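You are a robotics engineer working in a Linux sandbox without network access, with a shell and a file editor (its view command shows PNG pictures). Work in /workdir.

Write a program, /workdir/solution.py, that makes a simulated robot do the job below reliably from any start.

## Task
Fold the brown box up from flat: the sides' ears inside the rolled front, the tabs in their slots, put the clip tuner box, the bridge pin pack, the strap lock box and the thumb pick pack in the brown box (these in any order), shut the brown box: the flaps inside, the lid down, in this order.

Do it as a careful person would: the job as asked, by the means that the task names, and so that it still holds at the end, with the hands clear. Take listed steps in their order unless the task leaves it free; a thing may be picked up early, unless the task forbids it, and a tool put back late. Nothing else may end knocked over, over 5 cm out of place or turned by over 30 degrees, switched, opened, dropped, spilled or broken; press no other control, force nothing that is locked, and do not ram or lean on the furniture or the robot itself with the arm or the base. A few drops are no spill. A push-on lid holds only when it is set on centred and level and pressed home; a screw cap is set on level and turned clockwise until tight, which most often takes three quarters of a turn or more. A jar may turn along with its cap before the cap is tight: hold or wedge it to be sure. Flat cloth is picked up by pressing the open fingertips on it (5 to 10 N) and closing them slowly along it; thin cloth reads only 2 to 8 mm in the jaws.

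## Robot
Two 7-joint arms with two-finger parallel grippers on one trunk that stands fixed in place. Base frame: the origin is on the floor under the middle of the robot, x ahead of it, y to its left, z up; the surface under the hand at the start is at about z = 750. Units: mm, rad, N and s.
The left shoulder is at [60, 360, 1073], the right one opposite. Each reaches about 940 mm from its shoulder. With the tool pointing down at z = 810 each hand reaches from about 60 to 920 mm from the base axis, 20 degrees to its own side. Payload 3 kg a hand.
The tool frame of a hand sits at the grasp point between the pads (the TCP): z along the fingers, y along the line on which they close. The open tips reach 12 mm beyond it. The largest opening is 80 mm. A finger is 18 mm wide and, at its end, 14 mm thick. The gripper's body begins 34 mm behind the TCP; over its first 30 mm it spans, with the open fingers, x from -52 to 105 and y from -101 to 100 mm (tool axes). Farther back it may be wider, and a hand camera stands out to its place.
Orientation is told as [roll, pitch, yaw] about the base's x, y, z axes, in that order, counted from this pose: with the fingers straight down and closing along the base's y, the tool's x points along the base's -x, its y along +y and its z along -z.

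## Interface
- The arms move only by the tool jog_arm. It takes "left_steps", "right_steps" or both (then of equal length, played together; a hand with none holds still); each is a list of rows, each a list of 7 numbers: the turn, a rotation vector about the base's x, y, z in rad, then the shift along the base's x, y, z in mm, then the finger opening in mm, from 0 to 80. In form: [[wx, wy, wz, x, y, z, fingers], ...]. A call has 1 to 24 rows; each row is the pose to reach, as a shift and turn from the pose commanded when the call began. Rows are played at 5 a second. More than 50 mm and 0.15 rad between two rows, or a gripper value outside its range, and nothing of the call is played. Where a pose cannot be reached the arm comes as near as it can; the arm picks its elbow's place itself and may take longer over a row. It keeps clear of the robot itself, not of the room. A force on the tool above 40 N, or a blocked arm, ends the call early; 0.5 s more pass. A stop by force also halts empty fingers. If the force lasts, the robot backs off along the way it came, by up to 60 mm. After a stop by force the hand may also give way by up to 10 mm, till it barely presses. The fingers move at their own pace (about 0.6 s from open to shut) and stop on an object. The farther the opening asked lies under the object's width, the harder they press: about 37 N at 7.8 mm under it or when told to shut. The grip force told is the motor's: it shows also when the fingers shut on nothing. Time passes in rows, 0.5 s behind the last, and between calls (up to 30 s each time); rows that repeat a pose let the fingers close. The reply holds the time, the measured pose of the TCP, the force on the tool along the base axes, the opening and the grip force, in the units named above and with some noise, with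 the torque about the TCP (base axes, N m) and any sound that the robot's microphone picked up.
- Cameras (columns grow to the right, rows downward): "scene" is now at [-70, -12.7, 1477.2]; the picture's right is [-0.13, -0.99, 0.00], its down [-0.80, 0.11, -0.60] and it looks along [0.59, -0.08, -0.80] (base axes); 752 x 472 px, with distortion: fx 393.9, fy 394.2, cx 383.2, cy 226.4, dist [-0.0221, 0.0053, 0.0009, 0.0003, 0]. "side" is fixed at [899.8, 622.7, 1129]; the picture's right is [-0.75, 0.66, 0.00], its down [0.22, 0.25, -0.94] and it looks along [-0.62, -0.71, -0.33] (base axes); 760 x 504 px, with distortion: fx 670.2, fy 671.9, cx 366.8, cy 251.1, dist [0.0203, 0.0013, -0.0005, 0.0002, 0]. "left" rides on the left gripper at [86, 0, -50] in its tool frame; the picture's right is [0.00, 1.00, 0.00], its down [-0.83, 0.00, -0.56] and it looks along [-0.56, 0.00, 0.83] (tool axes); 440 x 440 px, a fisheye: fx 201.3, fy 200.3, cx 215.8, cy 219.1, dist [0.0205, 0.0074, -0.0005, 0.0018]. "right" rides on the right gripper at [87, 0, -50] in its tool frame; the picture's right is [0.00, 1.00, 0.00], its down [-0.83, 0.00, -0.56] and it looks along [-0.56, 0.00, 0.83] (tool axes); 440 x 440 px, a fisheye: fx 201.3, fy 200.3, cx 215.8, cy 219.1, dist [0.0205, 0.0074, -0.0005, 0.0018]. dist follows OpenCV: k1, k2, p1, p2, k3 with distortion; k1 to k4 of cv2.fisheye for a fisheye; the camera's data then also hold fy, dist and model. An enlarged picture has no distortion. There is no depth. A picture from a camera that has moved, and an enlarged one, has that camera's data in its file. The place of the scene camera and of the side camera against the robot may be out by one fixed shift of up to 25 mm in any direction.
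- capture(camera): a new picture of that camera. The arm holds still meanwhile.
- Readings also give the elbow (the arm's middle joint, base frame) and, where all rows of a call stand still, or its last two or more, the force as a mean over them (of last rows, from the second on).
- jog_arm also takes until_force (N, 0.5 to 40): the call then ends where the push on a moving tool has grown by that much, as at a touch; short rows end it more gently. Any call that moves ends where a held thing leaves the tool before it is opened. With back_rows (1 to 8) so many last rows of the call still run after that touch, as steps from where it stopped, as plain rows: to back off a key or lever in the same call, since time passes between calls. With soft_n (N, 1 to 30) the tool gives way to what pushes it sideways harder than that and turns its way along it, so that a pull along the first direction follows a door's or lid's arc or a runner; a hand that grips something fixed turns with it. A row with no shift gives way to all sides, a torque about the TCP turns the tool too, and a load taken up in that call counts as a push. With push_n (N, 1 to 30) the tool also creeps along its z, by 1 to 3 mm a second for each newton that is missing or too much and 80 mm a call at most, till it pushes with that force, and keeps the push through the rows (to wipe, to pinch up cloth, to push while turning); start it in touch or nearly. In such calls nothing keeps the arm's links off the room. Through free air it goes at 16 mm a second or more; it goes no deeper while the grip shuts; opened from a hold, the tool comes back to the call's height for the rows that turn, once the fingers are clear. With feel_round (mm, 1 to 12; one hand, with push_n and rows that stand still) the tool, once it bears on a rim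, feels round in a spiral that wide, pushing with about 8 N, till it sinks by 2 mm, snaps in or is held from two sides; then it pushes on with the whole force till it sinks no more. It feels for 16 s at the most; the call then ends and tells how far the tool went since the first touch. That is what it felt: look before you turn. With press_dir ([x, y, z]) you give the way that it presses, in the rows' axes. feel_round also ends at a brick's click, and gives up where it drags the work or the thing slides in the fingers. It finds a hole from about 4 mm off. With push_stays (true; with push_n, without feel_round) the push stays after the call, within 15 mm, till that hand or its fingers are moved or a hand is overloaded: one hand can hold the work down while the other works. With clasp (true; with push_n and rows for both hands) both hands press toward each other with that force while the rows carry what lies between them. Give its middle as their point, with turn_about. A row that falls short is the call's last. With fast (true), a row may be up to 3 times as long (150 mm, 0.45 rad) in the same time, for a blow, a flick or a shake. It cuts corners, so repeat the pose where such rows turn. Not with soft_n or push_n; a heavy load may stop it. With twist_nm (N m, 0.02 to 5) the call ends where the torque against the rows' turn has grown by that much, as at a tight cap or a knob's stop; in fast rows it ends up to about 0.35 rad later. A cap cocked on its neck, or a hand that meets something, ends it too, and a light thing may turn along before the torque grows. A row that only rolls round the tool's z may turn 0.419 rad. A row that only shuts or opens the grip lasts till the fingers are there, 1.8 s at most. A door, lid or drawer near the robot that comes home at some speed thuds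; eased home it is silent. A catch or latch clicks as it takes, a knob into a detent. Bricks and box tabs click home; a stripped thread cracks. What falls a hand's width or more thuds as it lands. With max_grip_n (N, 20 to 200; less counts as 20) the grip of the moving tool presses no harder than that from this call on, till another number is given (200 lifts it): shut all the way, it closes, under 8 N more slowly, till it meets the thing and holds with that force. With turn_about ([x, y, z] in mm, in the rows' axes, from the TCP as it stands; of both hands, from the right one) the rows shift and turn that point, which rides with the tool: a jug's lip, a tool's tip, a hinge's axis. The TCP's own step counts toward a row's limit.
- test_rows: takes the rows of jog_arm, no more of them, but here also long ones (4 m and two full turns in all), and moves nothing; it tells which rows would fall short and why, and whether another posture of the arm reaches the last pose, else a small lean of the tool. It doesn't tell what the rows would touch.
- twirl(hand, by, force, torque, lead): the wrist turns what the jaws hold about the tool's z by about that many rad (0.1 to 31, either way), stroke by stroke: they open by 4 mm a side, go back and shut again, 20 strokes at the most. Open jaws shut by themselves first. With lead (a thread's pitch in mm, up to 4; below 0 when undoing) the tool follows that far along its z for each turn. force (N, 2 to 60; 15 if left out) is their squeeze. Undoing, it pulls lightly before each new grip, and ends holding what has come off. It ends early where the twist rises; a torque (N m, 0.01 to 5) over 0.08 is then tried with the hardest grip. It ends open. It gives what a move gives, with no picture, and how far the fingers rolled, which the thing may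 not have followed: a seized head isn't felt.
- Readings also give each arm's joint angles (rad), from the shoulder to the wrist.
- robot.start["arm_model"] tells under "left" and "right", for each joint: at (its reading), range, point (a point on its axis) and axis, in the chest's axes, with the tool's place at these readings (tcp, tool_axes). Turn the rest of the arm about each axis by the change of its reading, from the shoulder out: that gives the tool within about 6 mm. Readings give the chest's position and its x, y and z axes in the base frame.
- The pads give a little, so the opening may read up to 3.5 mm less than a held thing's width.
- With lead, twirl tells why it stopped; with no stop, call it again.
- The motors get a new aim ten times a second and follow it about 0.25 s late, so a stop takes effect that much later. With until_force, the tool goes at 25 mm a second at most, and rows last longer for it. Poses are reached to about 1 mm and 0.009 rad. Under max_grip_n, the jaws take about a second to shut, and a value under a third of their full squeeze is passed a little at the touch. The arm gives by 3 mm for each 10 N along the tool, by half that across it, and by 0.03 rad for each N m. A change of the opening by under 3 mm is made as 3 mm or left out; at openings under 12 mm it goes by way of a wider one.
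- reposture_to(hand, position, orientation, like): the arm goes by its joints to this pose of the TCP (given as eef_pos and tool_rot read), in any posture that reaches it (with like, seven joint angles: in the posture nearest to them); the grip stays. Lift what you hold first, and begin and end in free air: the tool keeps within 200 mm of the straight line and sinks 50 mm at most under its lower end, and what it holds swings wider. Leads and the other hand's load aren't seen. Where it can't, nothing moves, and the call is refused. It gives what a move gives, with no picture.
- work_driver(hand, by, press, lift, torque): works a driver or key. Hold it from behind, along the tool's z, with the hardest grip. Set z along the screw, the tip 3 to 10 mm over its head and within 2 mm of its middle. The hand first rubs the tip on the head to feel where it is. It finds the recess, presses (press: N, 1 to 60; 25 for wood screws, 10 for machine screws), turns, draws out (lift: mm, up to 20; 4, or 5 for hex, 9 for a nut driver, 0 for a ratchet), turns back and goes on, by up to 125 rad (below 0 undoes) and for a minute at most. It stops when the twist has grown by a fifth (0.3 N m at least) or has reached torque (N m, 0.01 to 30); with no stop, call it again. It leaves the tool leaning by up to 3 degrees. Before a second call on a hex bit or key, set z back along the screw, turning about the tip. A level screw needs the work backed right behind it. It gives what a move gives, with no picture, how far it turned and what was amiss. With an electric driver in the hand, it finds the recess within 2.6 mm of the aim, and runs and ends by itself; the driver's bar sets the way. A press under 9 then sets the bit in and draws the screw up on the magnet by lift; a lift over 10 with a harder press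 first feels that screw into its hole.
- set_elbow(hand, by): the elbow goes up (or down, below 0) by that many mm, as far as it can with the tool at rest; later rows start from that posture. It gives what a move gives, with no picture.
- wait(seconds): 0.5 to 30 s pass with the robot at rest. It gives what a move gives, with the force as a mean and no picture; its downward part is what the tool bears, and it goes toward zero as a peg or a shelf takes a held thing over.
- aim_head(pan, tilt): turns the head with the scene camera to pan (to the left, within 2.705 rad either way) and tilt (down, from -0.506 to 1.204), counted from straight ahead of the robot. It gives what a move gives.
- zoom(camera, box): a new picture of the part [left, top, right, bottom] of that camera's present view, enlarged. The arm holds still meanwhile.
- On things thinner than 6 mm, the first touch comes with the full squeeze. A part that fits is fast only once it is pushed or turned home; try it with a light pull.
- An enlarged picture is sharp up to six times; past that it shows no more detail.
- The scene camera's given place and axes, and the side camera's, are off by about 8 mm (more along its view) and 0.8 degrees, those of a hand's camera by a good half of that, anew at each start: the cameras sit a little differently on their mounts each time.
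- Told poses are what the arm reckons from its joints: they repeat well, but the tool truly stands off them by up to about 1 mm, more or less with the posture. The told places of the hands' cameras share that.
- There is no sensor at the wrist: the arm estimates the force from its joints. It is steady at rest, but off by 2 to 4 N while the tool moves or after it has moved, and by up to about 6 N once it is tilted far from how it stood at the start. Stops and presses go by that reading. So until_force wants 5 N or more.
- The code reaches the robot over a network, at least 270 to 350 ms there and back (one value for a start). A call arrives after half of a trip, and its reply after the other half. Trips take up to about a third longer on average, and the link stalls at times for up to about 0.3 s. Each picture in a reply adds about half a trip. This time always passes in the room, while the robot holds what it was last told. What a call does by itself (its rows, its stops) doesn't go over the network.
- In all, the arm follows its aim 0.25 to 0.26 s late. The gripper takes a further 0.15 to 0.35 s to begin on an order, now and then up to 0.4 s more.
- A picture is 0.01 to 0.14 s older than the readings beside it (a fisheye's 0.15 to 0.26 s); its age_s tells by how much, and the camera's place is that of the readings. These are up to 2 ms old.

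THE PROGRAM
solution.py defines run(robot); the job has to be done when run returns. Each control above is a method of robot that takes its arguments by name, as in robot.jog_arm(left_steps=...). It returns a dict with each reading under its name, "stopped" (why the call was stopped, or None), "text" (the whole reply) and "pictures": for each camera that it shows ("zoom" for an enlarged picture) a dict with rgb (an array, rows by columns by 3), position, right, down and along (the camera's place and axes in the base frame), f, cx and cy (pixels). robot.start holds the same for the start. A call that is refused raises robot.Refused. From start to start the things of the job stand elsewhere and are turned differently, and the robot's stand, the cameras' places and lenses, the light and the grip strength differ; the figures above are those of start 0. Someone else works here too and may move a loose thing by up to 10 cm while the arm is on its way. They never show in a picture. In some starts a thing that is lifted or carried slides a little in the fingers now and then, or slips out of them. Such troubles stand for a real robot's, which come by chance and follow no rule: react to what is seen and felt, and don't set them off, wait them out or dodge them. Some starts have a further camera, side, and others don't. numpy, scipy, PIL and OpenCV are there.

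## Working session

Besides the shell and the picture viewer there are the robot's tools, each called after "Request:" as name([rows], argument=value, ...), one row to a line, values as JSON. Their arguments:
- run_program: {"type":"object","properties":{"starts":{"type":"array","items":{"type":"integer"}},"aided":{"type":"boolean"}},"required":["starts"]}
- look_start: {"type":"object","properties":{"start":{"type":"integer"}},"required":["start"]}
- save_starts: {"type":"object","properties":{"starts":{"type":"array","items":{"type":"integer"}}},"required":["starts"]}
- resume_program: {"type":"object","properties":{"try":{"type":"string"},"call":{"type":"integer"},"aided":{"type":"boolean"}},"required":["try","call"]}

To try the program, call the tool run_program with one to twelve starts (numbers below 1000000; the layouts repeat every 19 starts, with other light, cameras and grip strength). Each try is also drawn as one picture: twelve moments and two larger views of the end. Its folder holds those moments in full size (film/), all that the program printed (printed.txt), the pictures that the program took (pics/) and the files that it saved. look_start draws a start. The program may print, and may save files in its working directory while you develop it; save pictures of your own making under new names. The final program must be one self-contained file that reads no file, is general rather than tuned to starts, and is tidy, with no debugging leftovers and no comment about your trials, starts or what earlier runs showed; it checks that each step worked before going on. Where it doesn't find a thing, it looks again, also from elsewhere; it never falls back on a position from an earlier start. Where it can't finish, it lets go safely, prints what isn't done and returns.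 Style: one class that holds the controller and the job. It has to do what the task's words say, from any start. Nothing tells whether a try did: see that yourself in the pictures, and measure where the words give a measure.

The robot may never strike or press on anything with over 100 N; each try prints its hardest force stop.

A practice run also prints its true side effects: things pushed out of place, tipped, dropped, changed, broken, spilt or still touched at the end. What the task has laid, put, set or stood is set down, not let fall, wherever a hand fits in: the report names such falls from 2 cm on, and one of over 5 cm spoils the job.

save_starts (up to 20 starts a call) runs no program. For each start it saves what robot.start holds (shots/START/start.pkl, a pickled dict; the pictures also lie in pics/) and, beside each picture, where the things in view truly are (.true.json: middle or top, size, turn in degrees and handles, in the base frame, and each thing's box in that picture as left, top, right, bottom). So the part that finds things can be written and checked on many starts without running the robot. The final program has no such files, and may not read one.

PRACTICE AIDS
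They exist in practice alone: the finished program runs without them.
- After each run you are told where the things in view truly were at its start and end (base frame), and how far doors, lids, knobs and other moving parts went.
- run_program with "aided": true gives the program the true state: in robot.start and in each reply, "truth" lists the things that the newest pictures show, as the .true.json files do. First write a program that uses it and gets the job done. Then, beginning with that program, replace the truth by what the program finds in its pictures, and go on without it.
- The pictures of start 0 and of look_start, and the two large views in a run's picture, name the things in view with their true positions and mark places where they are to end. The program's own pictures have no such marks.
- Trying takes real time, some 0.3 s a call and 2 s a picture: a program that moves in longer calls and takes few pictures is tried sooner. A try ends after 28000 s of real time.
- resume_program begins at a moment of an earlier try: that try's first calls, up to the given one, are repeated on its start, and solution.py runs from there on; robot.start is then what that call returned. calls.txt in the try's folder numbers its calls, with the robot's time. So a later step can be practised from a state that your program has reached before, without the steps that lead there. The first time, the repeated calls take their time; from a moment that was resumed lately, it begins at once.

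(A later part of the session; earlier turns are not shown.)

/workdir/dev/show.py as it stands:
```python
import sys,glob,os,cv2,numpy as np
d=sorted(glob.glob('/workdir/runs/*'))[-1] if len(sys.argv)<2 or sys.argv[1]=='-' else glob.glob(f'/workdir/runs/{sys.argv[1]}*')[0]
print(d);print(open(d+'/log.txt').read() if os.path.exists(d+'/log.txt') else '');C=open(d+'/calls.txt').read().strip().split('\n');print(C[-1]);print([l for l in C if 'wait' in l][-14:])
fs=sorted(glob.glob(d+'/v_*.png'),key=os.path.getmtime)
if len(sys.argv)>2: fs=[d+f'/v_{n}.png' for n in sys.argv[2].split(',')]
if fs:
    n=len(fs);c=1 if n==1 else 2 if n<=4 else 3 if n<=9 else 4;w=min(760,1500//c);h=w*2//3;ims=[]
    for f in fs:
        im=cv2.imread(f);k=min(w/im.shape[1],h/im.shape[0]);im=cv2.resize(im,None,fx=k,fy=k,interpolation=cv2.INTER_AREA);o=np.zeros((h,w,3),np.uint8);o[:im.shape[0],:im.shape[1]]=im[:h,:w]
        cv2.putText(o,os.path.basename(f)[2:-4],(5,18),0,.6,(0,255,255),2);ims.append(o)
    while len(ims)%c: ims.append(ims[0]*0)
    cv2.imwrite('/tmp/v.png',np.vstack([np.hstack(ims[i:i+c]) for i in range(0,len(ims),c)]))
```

```bash
cd /workdir/fin && sed -n 1,400p job.py
```

```text
# ---------------------------------------------------------------- the robot and its job

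class BoxPacker:
    """Moves both arms, keeps track of the box and the goods, and does the job step by step."""

    def __init__(self, robot):
        self.robot, self.reading = robot, robot.start
        self.aims = {hand: (*self.measured(hand), self.width(hand)) for hand in HANDS}
        self.errors = {hand: np.zeros(6) for hand in HANDS}
        self.box = self.edge = self.work = None
        self.card, self.goods, self.views = {}, {}, []
        self.posture, self.clicks = dict(POSTURE), 0

    # ------------------------------------------------------------ moving

    def measured(self, hand):
        turn = Rotation.from_euler('xyz', self.reading[hand + '_tool_rot']).as_matrix()
        return vec(*self.reading[hand + '_eef_pos']), turn @ DOWN

    def width(self, hand):
        return self.reading[hand + '_width']

    def height(self, hand):
        """Of the fingertips over the bench, with the fingers pointing down."""
        return self.reading[hand + '_eef_pos'][2] - BENCH_Z - 12

    def sync(self, hands):
        for hand in hands:
            self.aims[hand] = *self.measured(hand), self.aims[hand][2]

    def play(self, rows, **options):
        """Plays a list of poses of the base frame for each hand, up to a touch if one is asked for."""
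        count = max(map(len, rows.values()))
        while count:
            steps = {}
            for hand, poses in rows.items():
                poses = rows[hand] = poses + poses[-1:] * (count - len(poses))
                place, axes, _ = self.aims[hand]
                steps[hand + '_steps'] = [vec(*rotvec(a @ axes.T), *(p - place), w).tolist() for p, a, w in poses[:24]]
            self.reading = self.robot.jog_arm(**steps, **options)
            self.clicks += (self.reading.get('heard') or '').count('click')
            stop, short = self.reading['stopped'] or '', 'out of reach' in self.reading['text']
            played = min(count, int(stop.split('row ')[1].split()[0]) if 'row ' in stop else 24)
            self.aims.update({hand: poses[played - 1] for hand, poses in rows.items()})
            if stop or short:
                miss = max(np.linalg.norm(self.aims[hand][0] - self.measured(hand)[0]) for hand in rows)
                self.sync(rows)
                if 'until_force' in options and not short and 'left the tool' not in stop:
                    return
                if stop and 'left the tool' not in stop or short and miss > 12:
                    raise RuntimeError(stop or 'out of reach')
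            rows = {hand: poses[played:] or poses[-1:] for hand, poses in rows.items()}
            count -= played

    def rows(self, hand, poses, step, turn):
        """Even rows from a hand's aim through poses of the base frame."""
        rows = [self.aims[hand]]
        for place, axes, opening in poses:
            start, first, _ = rows[-1]
            twist = rotvec(axes @ first.T)
            count = int(np.ceil(max(np.linalg.norm(place - start) / step, np.linalg.norm(twist) / turn, 1e-9)))
            rows += [(start + (place - start) * k, rot(twist * k) @ first, opening)
                     for k in np.arange(1, count + 1) / count]
        return rows[1:]

    def move(self, paths, step=40, frame=None, **options):
        """Moves the hands through poses of the box frame, by at most step mm a row."""
        self.play({hand: self.rows(hand, [in_base(frame or self.box, pose) for pose in poses], step, .14)
                   for hand, poses in paths.items()}, **options)

    def travel(self, paths, frame=None):
        """Moves the hands quickly through free air, turning each wrist the way that it can go."""
        rows = {hand: [] for hand in paths}
        for hand, poses in paths.items():
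            start, (yaw, lean) = self.aims[hand][0], yaw_and_lean(hand, self.aims[hand][1])
            for pose in poses:
                place, axes, opening = in_base(frame or self.box, pose)
                last_yaw, last_lean = yaw_and_lean(hand, axes)
                turn = np.radians(abs(last_yaw - yaw)) + np.linalg.norm(last_lean - lean)
                count = int(np.ceil(max(np.linalg.norm(place - start) / 80, turn / .38, 1e-9)))
                rows[hand] += [(start + (place - start) * k,
                                rot(lean + (last_lean - lean) * k) @ tool(yaw + (last_yaw - yaw) * k), opening)
                               for k in np.arange(1, count + 1) / count]
                if len(poses) > 1:
                    rows[hand].append(rows[hand][-1])
                start, yaw, lean = place, last_yaw, last_lean
        self.play(rows, fast=True)
        self.sync(paths)

    def aim(self, hand):
        return in_frame(self.box, self.aims[hand])

    def abreast(self):
        """The far and the near hand when both work side by side, so that the arms do not cross."""
        return HANDS if self.edge['yaw'] > -25 else HANDS[::-1]

    def enter(self, poses):
        """Takes both hands from home to poses over the box, the left one last."""
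        self.travel({hand: [waypoint(hand, self.box, poses[hand])] + [poses[hand]] * (hand == RIGHT) for hand in HANDS})
        self.travel({LEFT: [poses[LEFT]]})

    def go_home(self):
        """Takes both hands up and to their ends of the box, the left one first, and resets the elbows."""
        frame = {**self.box, 'yaw': self.edge['yaw']}
        poses = {hand: in_frame(frame, self.aims[hand]) for hand in HANDS}
        above = {hand: shifted(pose, z=max(0, 100 - pose[0][2])) for hand, pose in poses.items()}
        above[LEFT] = roomy(LEFT, frame, above[LEFT])
        away = [hand for hand in HANDS if np.linalg.norm(poses[hand][0] - home(hand, frame)[0]) > 25]
        with suppress(RuntimeError):
            if away:
                ways = {hand: [waypoint(hand, frame, above[hand])] for hand in away}
                self.travel({hand: [above[hand]] + ways[hand] * (hand == LEFT) for hand in away}, frame)
                self.travel({hand: ways[hand] * (hand == RIGHT) + [home(hand, frame)] for hand in away}, frame)
        for hand in HANDS:
            place, axes, _ = in_base(frame, home(hand, frame))
            drift = np.abs(vec(*self.reading[hand + '_joint angles']) - self.posture[hand])
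            if self.height(hand) < 60:
                raise RuntimeError(f'the {hand} hand does not come free')
            if drift[1] > .15 or drift[2] > .7 or np.linalg.norm(self.aims[hand][0] - place) > 30:
                self.reading = self.robot.reposture_to(
                    hand=hand, position=place.tolist(), like=self.posture[hand],
                    orientation=Rotation.from_matrix(axes @ DOWN).as_euler('xyz').tolist())
                self.sync([hand])

    def swing_elbow(self, out):
        self.posture[RIGHT] = ELBOW_OUT if out else POSTURE[RIGHT]
        self.go_home()

    def let_go(self):
        """Sets down what is held, opens the fingers and draws both hands back along them."""
        self.sync(HANDS)
        for hand in [hand for hand in HANDS if self.reading[hand + '_grasp_force'] > 5 and self.width(hand) > 1.5]:
            with suppress(RuntimeError):
                if self.width(hand) > 20:
                    self.move({hand: [shifted(self.aim(hand), z=min(0, 6 - self.height(hand)))]}, 5, until_force=6)
            with suppress(RuntimeError):
                self.move({hand: [opened(self.aim(hand), min(80, max(24, self.width(hand) + 12)))] * 3})
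        for hand in HANDS[::-1]:
            with suppress(RuntimeError):
                free = shifted(self.aim(hand), -20 * (self.height(hand) < -2))
                self.move({hand: [free, shifted(free, *(-45 * free[1][:, 2]))]}, 15)

    # ------------------------------------------------------------ looking

    def view(self, hand):
        picture = self.robot.capture(camera=hand)['pictures'][hand]
        return corrected(make_view(hand, picture, self.card.get(hand)), self.errors[hand])

    def survey(self):
        """Finds the blank, the bench's edge and the goods, and calibrates the hand cameras."""
        for head in (None, (0, .9), (.45, .85), (-.45, .85)):
            if head:
                self.robot.aim_head(pan=head[0], tilt=head[1])
            scene = make_view('scene', self.robot.capture(camera='scene')['pictures']['scene'])
            box = search_box([scene], {'x': 500, 'y': -50, 'yaw': 0}, 350, 66)
            frame = frame_at(box, 0, 70, -np.clip(box['yaw'], -30, 30))
            self.travel({hand: [roomy(hand, frame, (vec(20, y, 290), tool(), 80))]
                         for hand, y in ((LEFT, 210), (RIGHT, -210))}, frame)
            views = [self.view(hand) for hand in HANDS]
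            self.box, _, agreement = fit_box(views, search_box(views, box, 120, 30), ['x', 'y', 'yaw'], HANDS)
            rise, self.edge = find_edge(views, self.box)
            if agreement < .6 or rise < 30:
                continue
            self.go_home()
            views += [self.view(hand) for hand in HANDS]
            self.box, errors, agreement = fit_box(views, self.box, ['x', 'y', 'yaw'], HANDS, (20, 12, 8, 5, 3, 3))
            if agreement > .75:
                break
        else:
            raise RuntimeError('the flat box was not found')
        self.errors, self.card = errors, {view['camera']: view['colour'] for view in views}
        self.views = [corrected(view, errors[view['camera']]) for view in views]
        self.edge = find_edge(self.views[:2], self.box)[1]
        self.work = work_place(self.box, self.edge)
        for name in GOODS:
            self.spot(name, self.views)

    def look(self, expected):
        """Measures the box's place and the angles of the panels that a step should have folded."""
        self.views = [self.view(hand) for hand in HANDS]
        if self.clicks:
            self.box.update(ROLLED)
            expected = {name: angle for name, angle in expected.items() if name not in ROLLED}
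        for reach in (0, 130, 300):
            box = {**self.box, **expected}
            if reach:
                box = search_box(self.views, box, reach, 30)
            box = fit_box(self.views, box, ['x', 'y', 'yaw'], reaches=(20, 12, 8, 5))[0]
            box = likeliest(self.views, box, [{name: k * angle for name, angle in expected.items()} for k in arc(1, 0, .1)])
            for name, angle in expected.items():
                angles = sorted(arc(angle, min(0, self.box.get(name, 0)), 6), key=lambda a: abs(a - box[name]))
                box = likeliest(self.views, box, [{name: a} for a in angles])
            box, _, agreement = fit_box(self.views, box, ['x', 'y', 'yaw', *expected], reaches=(8, 5, 3, 3))
            if agreement > .6:
                self.box = box
                return
        raise RuntimeError('the box was not found')

    def spot(self, name, views, around=None, reach=300):
        """Notes where one of the goods lies, if a view shows it near a point or below its camera."""
        found = [find_good(view, name, view['position'] if around is None else around, reach) for view in views]
        score, good = max(found, key=lambda pair: pair[0])
        if score > .6:
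            self.goods[name] = good
        return score > .6

    def find(self, name):
        """Looks for one of the goods from one place after another."""
        self.go_home()
        if self.spot(name, [self.view(hand) for hand in HANDS]):
            return
        for hand, y in ((RIGHT, -40), (LEFT, 240), (RIGHT, -330), (LEFT, 520)):
            self.travel({hand: [roomy(hand, self.box, (vec(70, y, 230), tool(), 80))]})
            found = self.spot(name, [self.view(hand)])
            self.go_home()
            if found:
                return
        raise RuntimeError(f'the {name} was not found')

    # ------------------------------------------------------------ doing and checking

    def achieve(self, what, done, step, expected=None, attempts=3):
        """Repeats a step until the cameras show that it is done."""
        for _ in range(attempts):
            if done():
                return
            try:
                step()
                self.go_home()
                self.look(expected or {})
            except (RuntimeError, self.robot.Refused) as trouble:
                print(f'Trouble while trying to {what}: {trouble}')
                self.let_go()
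                self.go_home()
                self.look(expected or {})
        if not done():
            raise RuntimeError(f'could not {what}')

    def crease(self, step, expected, share=.6):
        """Repeats a step until its panels stay folded by a share of the expected angles."""
        def cleared_step():
            if not self.clicks:
                self.clear_way()
            step()

        self.achieve('fold the ' + ' and '.join(expected),
                     lambda: all(self.box.get(name, 0) > share * angle for name, angle in expected.items()),
                     cleared_step, expected)

    def run(self):
        jobs = [('folding the box up', self.fold_up), ('packing the goods', self.pack), ('shutting the box', self.shut)]
        try:
            while jobs:
                jobs[0][1]()
                jobs.pop(0)
        except (RuntimeError, self.robot.Refused) as trouble:
            print(f'Not done: {", ".join(name for name, _ in jobs)} ({trouble}).')
            if self.box:
                with suppress(RuntimeError, self.robot.Refused):
                    self.let_go()
                    self.go_home()

    def fold_up(self):
        """Creases each panel far enough to stay, rolls the front over the ears and latches it."""
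        self.survey()
        self.achieve("bring the blank to the bench's edge", self.overhangs, self.push_to_edge, attempts=6)
        self.crease(self.hook_near_side, {'near side': 44})
        self.achieve('push the blank back', lambda: place_in(self.box, self.work)[0] < 10, self.push_back)
        self.crease(partial(self.tilt, 1, SIDE_X, 30, 80, 14, 50, 60), {'far side': 16}, .45)
        self.crease(partial(self.fold, 1, 'side', 55, 0, 95), {'far side': 50})
        self.crease(partial(self.tilt, 1, WING_X, 240, 60, 5, 60, 72), {'far wing': 18}, .45)
        self.crease(partial(self.tilt, -1, WING_X, 225, 60, 5, 58, 62), {'near wing': 18}, .45)
        self.crease(partial(self.fold_pair, 'wing', 240, 20), {'near wing': 88, 'far wing': 88}, .8)
        self.swing_elbow(out=self.abreast() != HANDS)
        self.crease(partial(self.fold_pair, 'side', 15, 40), {'near side': 82, 'far side': 82}, .8)
        self.swing_elbow(out=False)
        self.crease(partial(self.fold_ears, -1), {'near front ear': 84, 'far front ear': 84}, .4)
        self.crease(self.tilt_over_front, {'front': 18}, .45)
        self.achieve('roll the front in', lambda: self.clicks, self.roll_front, ROLLED, 4)
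        self.crease(partial(self.fold_ears, 1), {'near back ear': 85, 'far back ear': 85}, .4)
        self.crease(self.fold_flap, {'flap': 62})

    def pack(self):
        for _ in range(8):
            for name in GOODS:
                if name not in self.goods:
                    self.find(name)
            loose = [name for name in GOODS if not self.packed(name)]
            if not loose:
                return
            name = min(loose, key=lambda name: self.awkwardness(name, self.grip_for(name)))
            self.achieve(f'pack the {name}', partial(self.packed, name), partial(self.put_in, name), attempts=5)
        raise RuntimeError('the goods do not stay in the box')

    def shut(self):
        self.swing_elbow(out=True)
        self.achieve('raise the lid', lambda: self.lid_angle() > 12, self.raise_lid, {'back': 32, 'lid': 6})
        self.achieve('swing the lid over', lambda: self.lid_angle() > 150, self.close_lid, SHUT, 4)
        self.achieve('press the lid down', self.lid_is_down, self.press_lid)

    # ------------------------------------------------------------ placing the blank

    def overhangs(self):
        (x, _, yaw), (least, most) = place_in(self.edge, self.box), hooking_range(self.edge)
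        return least < x < most and abs(yaw) < 2.5 and not self.shift(9)

    def shift(self, slack=0):
        """How far the blank is to be pushed lengthwise now: not by a trifle, off the bench or deeper into it."""
        shift = place_in(slide_plan(self.box, self.edge)[0][-1], self.work)[1]
        before, after = (place_in(self.edge, frame_at(self.box, 0, y))[0] for y in (0, shift))
        trifle = -np.interp(self.work['x'], (380, 440), (12, 33)) - slack < shift < 33 + slack
        return shift * (not trifle and 60 < after < before + abs(shift) / 7)

    def contacts(self):
        """The contacts for the slide to the edge that have free room, lie within easy reach and far apart."""
        def cost(hand, contact):
            reaches = [reach_to(hand, frame, *contact) for frame in frames]
            spots = [frame_at(frame, *beside_blank(hand, contact, 8, 0)[0][:2]) for frame in frames]
            free = min([self.free(grid(spot, np.arange(-20, 21, 2), np.arange(-16, 17, 2)))
                        for spot in spots if place_in(self.edge, spot)[0] > 30], default=1)
            return (3 * max(0, 340 - min(reaches)) + max(0, max(reaches) - 740) - abs(contact[1]) / 10
                    + 1000 * max(0, .97 - free))

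        frames, choices = slide_plan(self.box, self.edge)
        return min(choices, key=lambda choice: sum(cost(*item) for item in choice.items()))

    def way(self):
        """Points of the bench that the blank or the fingers have yet to pass over."""
        frames, fingers = [self.box], []
        if self.box.get('near side', 0) < 25:
            shift = self.shift()
            frames = [frame_at(self.box, 0, y) for y in arc(0, shift, 30)]
            frames += slide_plan(frames[-1], self.edge)[0]
            if shift:
                fingers = [fingertips(self.box, behind_blank(shift, 8, 0))]
            else:
                fingers = [fingertips(frame, beside_blank(*item, 8, 0)) for item in self.contacts().items() for frame in frames]
        back = 0 if 'far side' in self.box else place_in(frames[-1], self.work)[0]
        return np.vstack([swept(frames + with_room(frames[-1]) + with_room(frame_at(frames[-1], back, 0))), *fingers])

    def skim(self, fingers):
        """Lowers fingertips beside the blank to feel the bench; gives heights just clear of it."""
        self.travel({hand: [finger(50)] for hand, finger in fingers.items()})
        self.move({hand: [finger(z) for z in (15, 5, 2, .5, -1, -2, -2)] for hand, finger in fingers.items()}, 25)
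        if any(self.height(hand) > 2.2 for hand in fingers):
            raise RuntimeError('a finger came down on something')
        return {hand: self.height(hand) + 1 if self.height(hand) > -1.3 else 1.4 for hand in fingers}

    def push_to_edge(self):
        self.clear_way()
        if self.shift():
            self.push_along(self.shift())
        else:
            self.push_sideways()

    def push_sideways(self):
        """Slides and turns the blank with two fingertips far apart on its outline."""
        def finger(hand, gap, z):
            return beside_blank(hand, contacts[hand], gap, z)

        frames, contacts = slide_plan(self.box, self.edge)[0], self.contacts()
        z = self.skim({hand: partial(finger, hand, 8) for hand in HANDS})
        self.move({hand: [finger(hand, 8, z[hand] + 1), finger(hand, 8, z[hand])] for hand in HANDS})
        paths = {hand: [in_base(frame, finger(hand, 0, z[hand])) for frame in frames] for hand in HANDS}
        count = 1 + int(max(np.linalg.norm(path[1][0] - path[2][0]) for path in paths.values()) / 10)
        self.play({hand: self.rows(hand, path[:1], 6, 1) + [
            (a[0] + (b[0] - a[0]) * k, b[1], 0) for a, b in zip(path, path[1:]) for k in np.arange(1, count + 1) / count]
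            for hand, path in paths.items()})
        self.box.update(frames[-1])
        self.move({hand: [finger(hand, 6, z[hand] + 3), finger(hand, 6, 40)] for hand in HANDS}, 30)

    def push_along(self, shift):
        """Slides the blank lengthwise with two fingertips on its end."""
        hand, fingers = RIGHT if shift > 0 else LEFT, partial(behind_blank, shift)
        z = self.skim({hand: partial(fingers, 8)})[hand]
        self.move({hand: [fingers(8, z + 1), fingers(8, z), fingers(-abs(shift), z), fingers(6 - abs(shift), z + 3)]}, 10)
        self.box.update(frame_at(self.box, 0, shift))

    def push_back(self):
        """Pushes the blank away from the edge by its raised near side."""
        self.clear_way()
        side = partial(against, (-SIDE_X, 70, HALF), NEAR, self.box['near side'], SIDE_D, 5, 80, 14)
        shift = place_in(self.box, self.work)[0]
        self.travel({RIGHT: [waypoint(RIGHT, self.box, side(-12)), shifted(side(-12), z=50)]})
        self.move({RIGHT: [side(-12)]}, 25)
        self.move({RIGHT: [side(0), shifted(side(0), shift), shifted(side(0), shift - 26)]}, 12)
        self.box.update(frame_at(self.box, shift, 0))

    # ------------------------------------------------------------ folding

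    def hook_near_side(self):
        """Folds the overhanging near side up from below while the left hand pins the floor."""
        def hook(angle, bite=3.5):
            return against((-SIDE_X, y, HALF), NEAR, angle, SIDE_D, 25, 0, bite=bite, floor=-50)

        y = np.clip(-40 - self.box['y'], -40, 60)
        pin = partial(tips, 10, min(y + 30, 50), FAR, 16, 80)
        self.enter({LEFT: pin(45), RIGHT: shifted(hook(0, -11), z=60)})
```

```bash
cd /workdir/fin && sed -n 400,760p job.py
```

```text
        self.enter({LEFT: pin(45), RIGHT: shifted(hook(0, -11), z=60)})
        self.move({LEFT: pressing(pin), RIGHT: [shifted(hook(0, -11), z=z) for z in (30, 12, 8)] + [hook(0, -5)]}, 25)
        self.move({RIGHT: [hook(0, -2), hook(0, 1)] + [hook(angle) for angle in (4, *arc(13, 88), 88)]}, 28)
        self.move({RIGHT: [hook(angle, 0) for angle in (75, 60, 45)] + [hook(38, -14)]})

    def tilt(self, g, hinge_x, pin_y, opening, lean, top, y):
        """Starts a crease: pins a far (g = 1) or near panel and tilts the blank up by its other side."""
        def hook(angle, bite=2, give=10):
            c, s = cos_sin(angle)
            hinge = g * (hinge_x - (SIDE_X + hinge_x) * c), y, HALF + (SIDE_X + hinge_x) * s
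            return against(hinge, out, side + angle + give, SIDE_D, 25 + .35 * angle, 0, 40, bite, 5, g < 0)

        out, side = (NEAR, self.box['near side']) if g > 0 else (FAR, self.box['far side'])
        pin = partial(tips, g * (hinge_x + 13), pin_y, 180 - out, lean, opening)
        other, hand = self.abreast() if hinge_x == SIDE_X else HANDS
        self.enter({other: pin(70), hand: shifted(hook(0, -28, 0), z=60)})
        self.move({other: pressing(pin), hand: [shifted(hook(0, -26, 0), z=10), hook(0, -10, 0)]}, 25)
        self.move({hand: [hook(0, 0, 6), hook(0, 3, 22), hook(3, 3, 18)]
                   + [hook(angle) for angle in (*arc(8, top, 8), top)]}, 30)
        self.move({hand: [hook(angle, 0, 3) for angle in arc(top - 10, 15, 10)] + [hook(10, -15, 0), hook(0, -26, 0)]}, 45)
        self.move({other: [pin(17)]}, 6)

    def fold(self, g, kind, y, opening, top, from_home=True):
        """Folds the far (g = 1) or near side or wing to an angle while the other hand pins the blank."""
        def hook(angle, bite=3.5):
            lean = np.interp(angle, (20, 70, 125), (7, 14, 20) if g > 0 else (18, 18, 21))
            return against((g * hinge_x, y + stagger, HALF), out, angle, depth, lean, opening,
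                           np.interp(angle, (100, 150), (12, 7)), bite)

        hand, other = self.abreast()[::g]
        out, name = (FAR, 'far ' + kind) if g > 0 else (NEAR, 'near ' + kind)
        hinge_x, depth, spread, clear = (SIDE_X, SIDE_D, 80, 70) if kind == 'side' else (WING_X, WING_D, 60, 62)
        stagger, hold = (23 if hand == LEFT else -23, 6) if top > 120 else (0, 1)
        pin_x = -12 if g > 0 else 22 if kind == 'side' else 26
        pin = partial(tips, pin_x, y - stagger, 180 - out, 17 + g, spread)
        first, rest = self.box[name], .52 * top - 4
        hover = {hand: shifted(hook(first, -11), z=clear - 7), other: pin(clear)}
        if from_home:
            self.enter(hover)
        else:
            self.travel({key: [pose] for key, pose in hover.items()})
        self.move({other: pressing(pin), hand: [shifted(hook(first, -11), z=10), hook(first, -9)]}, 25)
        self.move({hand: [hook(first, -3), hook(first, 1)] + [hook(angle) for angle in arc(first + 6, top)]
                   + [hook(top)] * hold}, 28)
        self.move({hand: [hook(angle, 0) for angle in arc(top - 14, rest, 17)] + [hook(rest - 4, -12)]})
        free = hook(rest - 4, -14)
        self.move({hand: [shifted(free, z=max(10, clear + 14 - free[0][2]))], other: [pin(clear)]})
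        if kind == 'side' and top > 120:
            self.box.update({ear: -28 for ear, panel in PANELS.items() if panel[0] == name})

    def fold_pair(self, kind, y, opening):
        """Overfolds both sides or both wings, so that they spring back to upright."""
        todo = [g for g, name in ((-1, 'near '), (1, 'far ')) if self.box[name + kind] < 74]
        for g in todo:
            self.fold(g, kind, y, opening, 158, g == todo[0])

    def fold_ears(self, f):
        """Overfolds the front (f = -1) or back ears inward while the other hand holds the box."""
        def finger(g, angle, up=0, gap=0):
            c, s = cos_sin(angle)
            x, y = (vec(g * SIDE_X, f * EAR_Y) + 42 * vec(-g * s, f * c)
                    + (HALF + gap + 15.3 * abs(c) + 8.5 * abs(s)) * vec(g * c, f * s))
            return tips(x, y, out, lean, 0, z + up)

        hand, out, lean, z, top = (RIGHT, FRONT, 14, 18, 160) if f < 0 else (LEFT, BACK, 22, 23, 178)
        pin = partial(tips, 0, 120, FAR, 0, 80)
        if f < 0:
            self.travel({RIGHT: [finger(1, -45, 70, 8)], LEFT: [pin(120), pin(62)]})
            self.move({LEFT: pressing(pin), RIGHT: [finger(1, -45, 20, 8), finger(1, -45, 0, 8)]}, 25)
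        else:
            self.grip(RIGHT, FRONT_GRIP, 34, {LEFT: [finger(1, -45, 45, 8)]})
        for g in (1, -1):
            self.move({hand: [finger(g, -45, 45, 8)] * (g < 0) + [finger(g, -45, 0, 8)]
                       + [finger(g, angle) for angle in [*arc(-45, top, 20)] + [top] * 5 + [*arc(top - 25, 90, 25)]]
                       + [finger(g, 80, 10, 3), finger(g, 80, 45, 3)]}, 32)
        if f > 0:
            self.release(RIGHT, 30)

    def grip(self, hand, pose, opening, others):
        """Takes hold of a wall from above, while the other hand travels."""
        self.travel({hand: [opened(shifted(pose, z=50), opening)], **others})
        self.move({hand: [opened(pose, opening)]}, 25)
        self.move({hand: [pose] * 2})
        if not 1.2 < self.width(hand) < 14:
            raise RuntimeError('the wall is not between the fingers')

    def release(self, hand, opening):
        free = opened(self.aim(hand), opening)
        self.move({hand: [free, free, shifted(free, z=50)]})

    def tilt_over_front(self):
        """Starts the front's crease: pins the front and tilts the blank up by a wing."""
        def lifted(angle):
            return hinged(hinged(wing, BACK_Y, min(1, angle / 20)), FRONT_Y, angle)

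        wing, pin = (vec(WING_X, 270, 27), facing(BACK, 24), 0), partial(tips, 0, -122, FRONT, 20, 40)
        self.grip(LEFT, wing, 30, {RIGHT: [pin(60)]})
        self.move({RIGHT: pressing(pin)}, 25)
        self.move({LEFT: [lifted(angle) for angle in [3, *arc(8, 49, 6)] + [49] * 12 + [*arc(43, 17, 6)]]}, 48)
        self.move({RIGHT: [pin(z) for z in (3, 30, 70)], LEFT: [lifted(angle) for angle in (17, 17, 12, 7, 2, 0)]})
        self.release(LEFT, 30)

    def roll_front(self):
        """Folds the front up over the ears, rolls it inward and presses its tabs into their slots."""
        def outer(angle, bite=4):
            return against((0, FRONT_Y, HALF), FRONT, angle, 105.3, np.interp(angle, (50, 90), (25, 20)), 0, bite=bite)

        def upper(angle, bite=3):
            return against((0, -88.5, 51.3), FRONT, angle, 52, np.interp(angle, (110, 170), (20, 10)), 0,
                           np.interp(angle, (140, 190), (13, 8)), bite)

        def astride(y, z, lean):
            return at((0, y, z), tool(0, lean, FRONT), (0, -22, 12), 44)

        side, first = (vec(69.5, 45, 37), facing(BACK, 20), 0), self.box['front']
        if self.box.get('top', 0) < 25:
            self.grip(LEFT, side, 44, {RIGHT: [shifted(outer(first, -14), z=30)]})
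            self.move({RIGHT: [outer(first, bite) for bite in (-14, -3, 1)] + [outer(angle) for angle in arc(first + 5, 92, 9)]
                       + [upper(angle) for angle in [*arc(110, 200)] + [200] * 6]}, 28)
            self.move({RIGHT: [upper(angle, 0) for angle in (170, 140, 115)] + [outer(85, 0), outer(70, 0), outer(60, -10),
                                                                                 shifted(outer(60, -10), y=-25, z=20)]})
            self.travel({RIGHT: [astride(-195, 95, 20)]})
        else:
            self.grip(LEFT, side, 44, {RIGHT: [astride(-195, 95, 20)]})
        self.move({RIGHT: [astride(*pose) for pose in ((-195, 50, 25), (-150, 55, 25), (-115, 48, 25), (-102, 41, 25),
                                                       (-94, 35, 23), (-93.5, 31, 14), (-93.5, 28, 7))]}, 22)
        free = opened(side, 30)
        self.move({LEFT: [free, free, shifted(free, z=45), shifted(free, y=90, z=80)]})
        self.latch()

    def latch(self):
        """Squeezes the rolled front flat and presses on it until the tabs click."""
        def fingers(z, opening):
            return vec(0, -71.5, z + 12), tool(), opening

        self.move({RIGHT: [fingers(29, 44), fingers(29, 27), fingers(29, 27), fingers(12, 27)]}, 8)
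        self.box.update(frame_at(self.box, 0, 16.8))
        for cycle in range(3):
            for _ in range(5):
                self.move({RIGHT: [fingers(12, 0)] * 3})
                if self.width(RIGHT) < 10.5:
                    break
                self.move({RIGHT: [fingers(12, min(80, self.width(RIGHT) + 6))] * 2})
            self.move({RIGHT: [fingers(z, 0) for z in (6, 6, 9)] + [fingers(z, 15) for z in (9, 9, 3, 0, 0, 12)]}, 3)
            if cycle and self.clicks > 1:
                break
        self.release(RIGHT, 24)

    def fold_flap(self):
        """Squares the box up and pitches it until the left hand can take the flat flap, then overfolds the flap."""
        def pitched(pose, angle):
            return shifted(hinged(pose, -93, angle, 0), z=.6 * angle)

        ready, shares = pitched(flap_grip(50, 42), 30), np.arange(1, 9) / 8
        self.grip(RIGHT, FRONT_GRIP, 34, {})
        self.box.update(frame_at(self.work, np.clip(440 - self.work['x'], 0, 40), place_in(self.work, self.box)[1] - 35))
        self.travel({LEFT: [(vec(0, 330, 330), tool(0, 30, BACK), 50), ready]})
        self.move({RIGHT: [pitched(FRONT_GRIP, angle) for angle in arc(7, 30, 7)]}, 15)
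        self.move({LEFT: [pitched(flap_grip(50), 30)]}, 25)
        self.move({LEFT: [pitched(flap_grip(), 30)] * 2})
        self.move({RIGHT: [pitched(FRONT_GRIP, 30 - 30 * k) for k in shares],
                   LEFT: [pitched(on_flap(flap_grip(), 70 * k, 8 * k), 30 - 30 * k) for k in shares]}, 48)
        free = opened(FRONT_GRIP, 30)
        self.move({RIGHT: [free, free, shifted(free, z=70), shifted(free, y=-80, z=100)]})
        self.move({LEFT: [on_flap(flap_grip(), angle, 8) for angle in [*arc(70, 120, 7)] + [120] * 10 + [*arc(120, 62, 7)]]
                   + [on_flap(flap_grip(20, back), 62, 8) for back in (0, 0, 60)]})

    # ------------------------------------------------------------ the goods

    def packed(self, name):
        if name not in self.goods:
            return False
        x, y, _ = to_frame(self.box, good_corners(name, self.goods[name])).T
        return abs(x).max() < 63 and -78 < y.min() and y.max() < 85

    def hand_for(self, good):
        return RIGHT if place_in(self.box, good)[1] < 80 else LEFT

    def obstacles(self, name):
        """Points of the raised panels and of the goods other than one."""
        borders = box_borders(self.box)[0]
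        return np.vstack([borders[borders[:, 2] > BENCH_Z + 8],
                          *[good_outline(other, good) for other, good in self.goods.items() if other != name]])

    def awkwardness(self, name, grip):
        """0 for a grip that suits the packing, 1 for one that only serves to shift the thing, more without finger room."""
        return (2 * meets(self.obstacles(name), grip, 24, grip['across'] + 50)
                + bool(grip['lean'] or grip['across'] != GOODS[name][2]))

    def grip_for(self, name, lean=0):
        """The best grip on one of the goods, leaning at least as asked."""
        good = self.goods[name]
        hand = self.hand_for(good)
        lean = max(lean, needed_lean(hand, good), key=abs)
        yaw = outward_yaw(hand, good) if lean else 45 if hand == RIGHT else -45
        return min(grips_on(name, good, yaw, lean), key=partial(self.awkwardness, name))

    def pick(self, name, grip):
        """Looks at one of the goods from close by and takes it up; gives the hand and the grip as it was taken."""
        hand = self.hand_for(self.goods.pop(name))
        aside = in_base(self.box, roomy(RIGHT, self.box, shifted(home(RIGHT, self.box), y=-90)))
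        self.travel({RIGHT: [in_frame(grip, aside)], hand: [over_good(grip, 61, 80)]}, grip)
        if not self.spot(name, [self.view(hand)], (grip['x'], grip['y']), 130):
            raise RuntimeError(f'the {name} does not lie where it was seen')
        seen = grips_on(name, self.goods[name], grip['yaw'], grip['lean'])[0]
        if np.hypot(*place_in(grip, seen)[:2]) > 25 or seen['across'] != grip['across']:
            raise RuntimeError(f'the {name} has moved')
        self.move({hand: [over_good(seen, 26, seen['across'] + 14)] * 2}, frame=seen)
        if not self.lower(hand, seen, 0, seen['across'] + 14, 4):
            raise RuntimeError('a finger came down on something')
        del self.goods[name]
        self.move({hand: [over_good(seen, 0, 0)] * 3}, frame=seen)
        if abs(self.width(hand) - seen['across'] + 1) > 5:
            raise RuntimeError(f'the {name} is not between the fingers')
        self.move({hand: [over_good(seen, 61, 0)]}, frame=seen)
        return hand, seen

    def lower(self, hand, grip, z, opening, slack):
        """Goes down over a grip frame until a touch; tells whether the hand came within slack of height z."""
        for _ in range(2):
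            self.move({hand: [over_good(grip, z, opening)]}, 5, grip, until_force=8)
            above = self.height(hand) + 12 - over_good(grip, z, 0)[0][2]
            if above < min(slack, 9):
                break
        return above < slack

    def carry(self, name, grip, target, floor=0):
        """Sets one of the goods down at a frame, or back where it was if something is in the way."""
        hand, origin = self.pick(name, grip)
        for grip, z in (({**origin, **target}, floor), (origin, 0)):
            self.travel({hand: [over_good(grip, 61, 0)]}, grip)
            down = self.width(hand) > 20 and self.lower(hand, grip, z - 3, 0, 25 if z else 12)
            if self.width(hand) < 20:
                raise RuntimeError(f'the {name} slipped out')
            if down:
                break
            self.move({hand: [over_good(grip, 61, 0)]}, frame=grip)
        else:
            raise RuntimeError(f'the {name} cannot be set down')
        self.release(hand, grip['across'] + 6)
        self.goods[name] = frame_at(grip, 0, 0, 90 * (grip['across'] > grip['along']))
        return hand

    def put_in(self, name):
        """Sets one of the goods into its place in the box, by way of a better spot if it lies awkwardly."""
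        if name not in self.goods:
            self.find(name)
        grip = self.grip_for(name)
        if self.awkwardness(name, grip) % 2:
            self.set_aside(name, np.vstack([box_borders({**self.box, **frame})[0] for frame in with_room(self.box)]), 54)
            return
        hand = self.carry(name, grip, frame_at(self.box, *GOODS[name][3]), 2 * HALF)
        self.travel({hand: [(vec(60, 0, 150), tool(), 80)]})
        view = self.view(hand)
        for inside in [other for other in GOODS if self.packed(other)]:
            del self.goods[inside]
            self.spot(inside, [view], (self.box['x'], self.box['y']), 80)

    def blocking(self):
        """The goods that lie where the blank or the fingers have to go, those with finger room first."""
        for name in GOODS:
            self.spot(name, self.views)
        way = self.way()
        return sorted((name for name, good in self.goods.items() if meets(way, good, *vec(*GOODS[name][0][:2]) + 10)),
                      key=lambda name: self.awkwardness(name, self.grip_for(name)))

    def clear_way(self):
        self.achieve('clear the way', lambda: not self.blocking(), lambda: self.set_aside(self.blocking()[0], self.way(), 16),
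                     attempts=8)

    def set_aside(self, name, way, margin):
        """Carries one of the goods to a bare patch off a way, near by and within easy reach if it can."""
        good, obstacles = self.goods[name], self.obstacles(name)
        hand = self.hand_for(good)
        grips = {lean: self.grip_for(name, lean) for lean in range(-24, 29, 4)}
        spots = [frame_at(self.edge, x, y) for x in range(40, 400, 10) for y in range(-600, 750, 10)]
        spots = [spot for spot in spots if self.hand_for(spot) == hand and 240 < reach_to(hand, spot) < 835]
        for spot in sorted(spots, key=lambda spot: np.hypot(*place_in(good, spot)[:2]) + 15 * max(
                0, 330 - reach_to(hand, spot), reach_to(hand, spot) - 745) + 200 * (place_in(self.edge, spot)[0] > 275)):
            grip = grips[needed_lean(hand, spot)]
            along, across = grip['along'], grip['across']
            for spot['yaw'] in [outward_yaw(hand, spot)] if grip['lean'] else spot['yaw'] + vec(0, 90 if hand == RIGHT else -90):
                if meets(obstacles, spot, along + margin, across + 54) or meets(way, spot, along + 22, across + 22):
                    continue
                patch = grid(spot, arc(-along / 2 - 4, along / 2 + 4, 4), arc(-across / 2 - 28, across / 2 + 28, 4))
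                needed = (np.abs(to_frame(spot, patch)[..., 1]) < across / 2 + 5) | (to_frame(self.edge, patch)[..., 0] > 290)
                hidden = np.all(np.abs(to_frame(grip, patch)[..., :2]) < (along / 2 + 12, across / 2 + 12), -1)
                if np.all(hidden | ~needed) or self.free(patch[needed & ~hidden], 'cloth') > .96:
                    self.carry(name, grip, spot)
                    return
        raise RuntimeError('there is no free room on the bench')

    def free(self, points, *also):
        """The share of points of the bench at which the better view shows nothing but wood, board or the like."""
        return max(sum(sample(view[ground], project(view, points)) for ground in ('wood', 'card', *also)).clip(0, 1).mean()
                   for view in self.views)

    # ------------------------------------------------------------ the lid

    def lid_angle(self):
        return self.box.get('back', 0) + self.box.get('lid', 0)

    def raise_lid(self):
        """Swings the lid up by its flap and keeps it taut, so that the back wall rises and pushes the ears in."""
        def held(lid, opening=0, back=0):
            return on_flap(flap_grip(opening, back + 4), 72 - .34 * lid, lid, min(3, lid / 15))

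        self.grip(RIGHT, shifted(SIDE_GRIP, y=55), 30, {LEFT: [held(0, 30, 50)]})
        self.move({LEFT: [held(0, 30)], RIGHT: [shifted(SIDE_GRIP, y=55, z=-2)]}, 20)
        self.move({LEFT: [held(0)] * 2})
        self.move({LEFT: [held(lid) for lid in [*arc(6, 92, 9)] + [92] * 8 + [*arc(83, 38, 9)]]
                   + [held(38, 24, back) for back in (0, 0, 60)]})
        self.release(RIGHT, 30)

    def close_lid(self):
        """Swings the lid over with the left hand and presses it down while the right tucks the flap in."""
        def behind(angle, bite=2):
            return against(on_lid(angle, 0), BACK, angle, FLAP_Y - LID_Y, 25, 0, np.interp(angle, (60, 110), (18, 35)), bite)

        def in_front(y, z, lean):
            return at((0, y, z), facing(FRONT, lean), (-8.8, 0, 12), 0)

        first, free = min(self.lid_angle() - 4, 110), opened(SIDE_GRIP, 30)
        self.grip(RIGHT, SIDE_GRIP, 30, {LEFT: [shifted(behind(first, -25), z=70)]})
        self.move({LEFT: [behind(first, -25)] + [behind(angle) for angle in arc(first, 120, 9)]})
        self.travel({LEFT: [opened(on_top(118, 30, 125), 0)]})
        self.move({LEFT: [on_top(118, 30, 125)] * 2})
        self.move({LEFT: [on_top(120, 33, 100), on_top(124, 33, 78), on_top(130, 33)]}, 20)
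        self.move({RIGHT: [free, free, shifted(free, y=-22, z=38), shifted(free, y=-60, z=48),
                           in_front(-170, 72, 17)]}, 35)
        self.move({LEFT: [on_top(139, 32), on_top(148, 30), on_top(162, 25)]}, 10)
        self.move({RIGHT: [in_front(-120, 60, 20), in_front(-90, 58, 20), in_front(-79, 57, 20)]}, 12)
        self.move({LEFT: [on_top(166, 24), on_top(171, 24)]}, 5)
        self.move({RIGHT: [in_front(-100, 62, 20), in_front(-140, 110, 20)]}, 25)
        self.push_lid_home()

    def push_lid_home(self):
        self.move({LEFT: [on_top(175, 14), on_top(180, 6), on_top(181.5, 4), on_top(181.5, 4)]}, 4)
        self.move({LEFT: [shifted(on_top(180, 4), z=z) for z in (5, 80)]}, 25)

    def press_lid(self):
        self.travel({LEFT: [shifted(on_top(170, 14), z=70)]})
        self.push_lid_home()

    def lid_is_down(self):
        """Looks across the box, where a lid that gapes stands out against the bench."""
        self.travel({LEFT: [(vec(-110, 40, 170), tool(), 80)]})
        self.look(SHUT)
        self.go_home()
        return self.lid_angle() > 175


def run(robot):
    BoxPacker(robot).run()
```

```bash
cd /workdir/fin && python3 show.py 080 14 -t 40 | cut -c1-330; ls ../runs | tail -12; ls ../runs/080_start14 ../runs/080_start14/film 2>/dev/null
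```

```text
== 080_start14
  spot bpp True 80 0.76 at(38,-27,89) err(1.6,-1.0,0.0) 
 622.6 at(175,-81,0.6) moved(-0,0,0.0) err(0.7,1.5,0.5) q0.89 F3,2 #279 pack the bridge pin pa
  spot tpp True 130 0.82 at(101,393,89) err(1.7,-0.5,0.0) 
  spot ctb True 80 0.74 at(-22,-33,1) err(0.7,-1.0,-0.5) 
  spot bpp True 80 0.76 at(40,-27,89) err(2.7,-1.5,0.0) 
  spot tpp True 80 0.86 at(-33,39,88) err(1.2,2.0,-1.5) 
 652.3 at(175,-81,0.4) moved(0,-0,-0.2) err(0.9,1.3,0.3) q0.97 F3,3 #296 pack the thumb pick pa
  spot slb True 130 0.83 at(68,-332,169) err(1.5,-0.3,0.5) 
  spot ctb True 80 0.77 at(-24,-33,1) err(-0.6,-1.2,-0.5) 
  spot bpp True 80 0.75 at(37,-28,90) err(0.4,-1.2,-1.0) 
  spot tpp True 80 0.88 at(-35,37,91) err(-0.1,0.3,1.5) 
  spot slb True 80 0.78 at(25,42,3) err(1.9,0.3,3.0) 
 680.7 at(175,-80,0.5) moved(1,0,0.1) err(1.4,1.6,0.4) q0.97 F3,3 #313 pack the strap lock bo
 711.9 at(177,-82,0.4) moved(2,-2,-0.0) err(1.1,-0.2,-0.6) to=90/79 in=90/100 ba=30 li=8/21 q0.69 F5,5 #327 raise the lid 32,6
  ! 728.3 close_lid:1375 stopped in row 5 (left hand): the force on the tool passed its limit at 56 N (the readings
     l[  2  95 126] w79.9 F[1 0 4] q[-0.9  1.3  1.3  2.4 -1.5  0.5  1.4] r[ 69 -63  40] w3.0 F[-1 -2 -1] q[ 2.1 -1.2 -2.1  2.3 -1.2  0.5 -0.6]
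  TROUBLE stopped in row 5 (left hand): the force on the tool passed its limit at 56 N (th
     l[  2  95 126] w79.9 F[1 0 4] q[-0.9  1.3  1.3  2.4 -1.5  0.5  1.4] r[ 69 -63  40] w3.0 F[-1 -2 -1] q[ 2.1 -1.2 -2.1  2.3 -1.2  0.5 -0.6]
  shot 2 trouble fr=90 to=79 in=100 ba=60 li=64 fs=90 fw=87 ffe=90 nw=85 [-1. -2.  1.] 2.0
 740.3 at(176,-85,2.0) moved(-1,-3,1.6) err(0.4,-0.8,-0.0) to=90/79 in=90/100 ba=24 li=32/30 fl=24/60 q0.84 F12,7
  ! 755.6 close_lid:1375 stopped in row 5 (left hand): the force on the tool passed its limit at 58 N (the readings
     l[  2  97 125] w79.9 F[-1  0  4] q[-0.7  0.8  1.1  2.5 -1.1  0.   1.2] r[ 68 -62  40] w3.0 F[ 0 -5 -1] q[ 2.1 -1.2 -2.1  2.3 -1.2  0.5 -0.7]
  TROUBLE stopped in row 5 (left hand): the force on the tool passed its limit at 58 N (th
     l[  2  97 125] w79.9 F[-1  0  4] q[-0.7  0.8  1.1  2.5 -1.1  0.   1.2] r[ 68 -62  40] w3.0 F[ 0 -5 -1] q[ 2.1 -1.2 -2.1  2.3 -1.2  0.5 -0.7]
  shot 3 trouble fr=90 to=79 in=100 ba=61 li=63 fs=90 fw=87 ffe=90 nw=84 [-1. -2.  1.] 1.0
 765.8 at(176,-87,3.3) moved(-1,-2,1.2) err(0.9,0.4,0.2) to=90/79 in=90/100 ba=24 li=32/30 fl=24/60 q0.89 F9,7
  ! 781.3 close_lid:1375 stopped in row 5 (left hand): the force on the tool passed its limit at 46 N (the readings
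     l[  2  98 123] w79.9 F[-1  0  2] q[-0.8  1.   1.1  2.4 -1.4  0.2  1.5] r[ 70 -61  40] w3.0 F[ 0 -5 -1] q[ 2.2 -1.2 -2.1  2.3 -1.2  0.5 -0.7]
  TROUBLE stopped in row 5 (left hand): the force on the tool passed its limit at 46 N (th
     l[  2  98 123] w79.9 F[-1  0  2] q[-0.8  1.   1.1  2.4 -1.4  0.2  1.5] r[ 70 -61  40] w3.0 F[ 0 -5 -1] q[ 2.2 -1.2 -2.1  2.3 -1.2  0.5 -0.7]
  shot 4 trouble fr=90 to=79 in=100 ba=61 li=62 fs=90 fw=87 ffe=90 nw=84 [ 0. -1.  1.] 1.0
 791.0 at(178,-88,4.3) moved(2,-1,1.0) err(1.7,0.2,0.2) to=90/79 in=90/100 ba=25 li=32/29 fl=24/60 q0.81 F4,7
  ! 807.2 close_lid:1375 stopped in row 5 (left hand): the force on the tool passed its limit at 48 N (the readings
     l[  1  96 123] w79.9 F[0 0 3] q[-0.8  1.2  1.2  2.4 -1.6  0.4  1.6] r[ 69 -61  40] w3.0 F[-2 -6 -1] q[ 2.2 -1.2 -2.1  2.3 -1.1  0.5 -0.7]
  TROUBLE stopped in row 5 (left hand): the force on the tool passed its limit at 48 N (th
     l[  1  96 123] w79.9 F[0 0 3] q[-0.8  1.2  1.2  2.4 -1.6  0.4  1.6] r[ 69 -61  40] w3.0 F[-2 -6 -1] q[ 2.2 -1.2 -2.1  2.3 -1.1  0.5 -0.7]
  shot 5 trouble fr=90 to=79 in=100 ba=61 li=62 fs=90 fw=87 ffe=90 nw=84 [-1. -2.  1.] 1.0
 819.0 at(179,-90,5.3) moved(1,-2,1.1) err(1.8,0.2,0.3) to=90/79 in=90/100 ba=26 li=32/30 fl=24/62 q0.99 F4,7
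  shot 6 end fr=90 to=79 in=100 li=30 fl=62 fw=86 ffe=90 nfe=90 [-2. -0.  1.] 0.0
END 827.7 106
076_start6
077_start6
078_start6
079_start6
080_start12
080_start13
080_start14
080_start18
080_start35
080_start4
080_start7
080_start9
../runs/080_start14:
calls.txt
film
film.png
log.txt
looks.pkl
pics
printed.txt
solution.py
state.pkl
v_01trouble.jpg
v_02trouble.jpg
v_03trouble.jpg
v_04trouble.jpg
v_05trouble.jpg
v_06end.jpg

../runs/080_start14/film:
00_0s.png
01_50s.png
02_72s.png
03_118s.png
04_145s.png
05_208s.png
06_264s.png
07_368s.png
08_460s.png
09_632s.png
10_740s.png
11_828s.png
```

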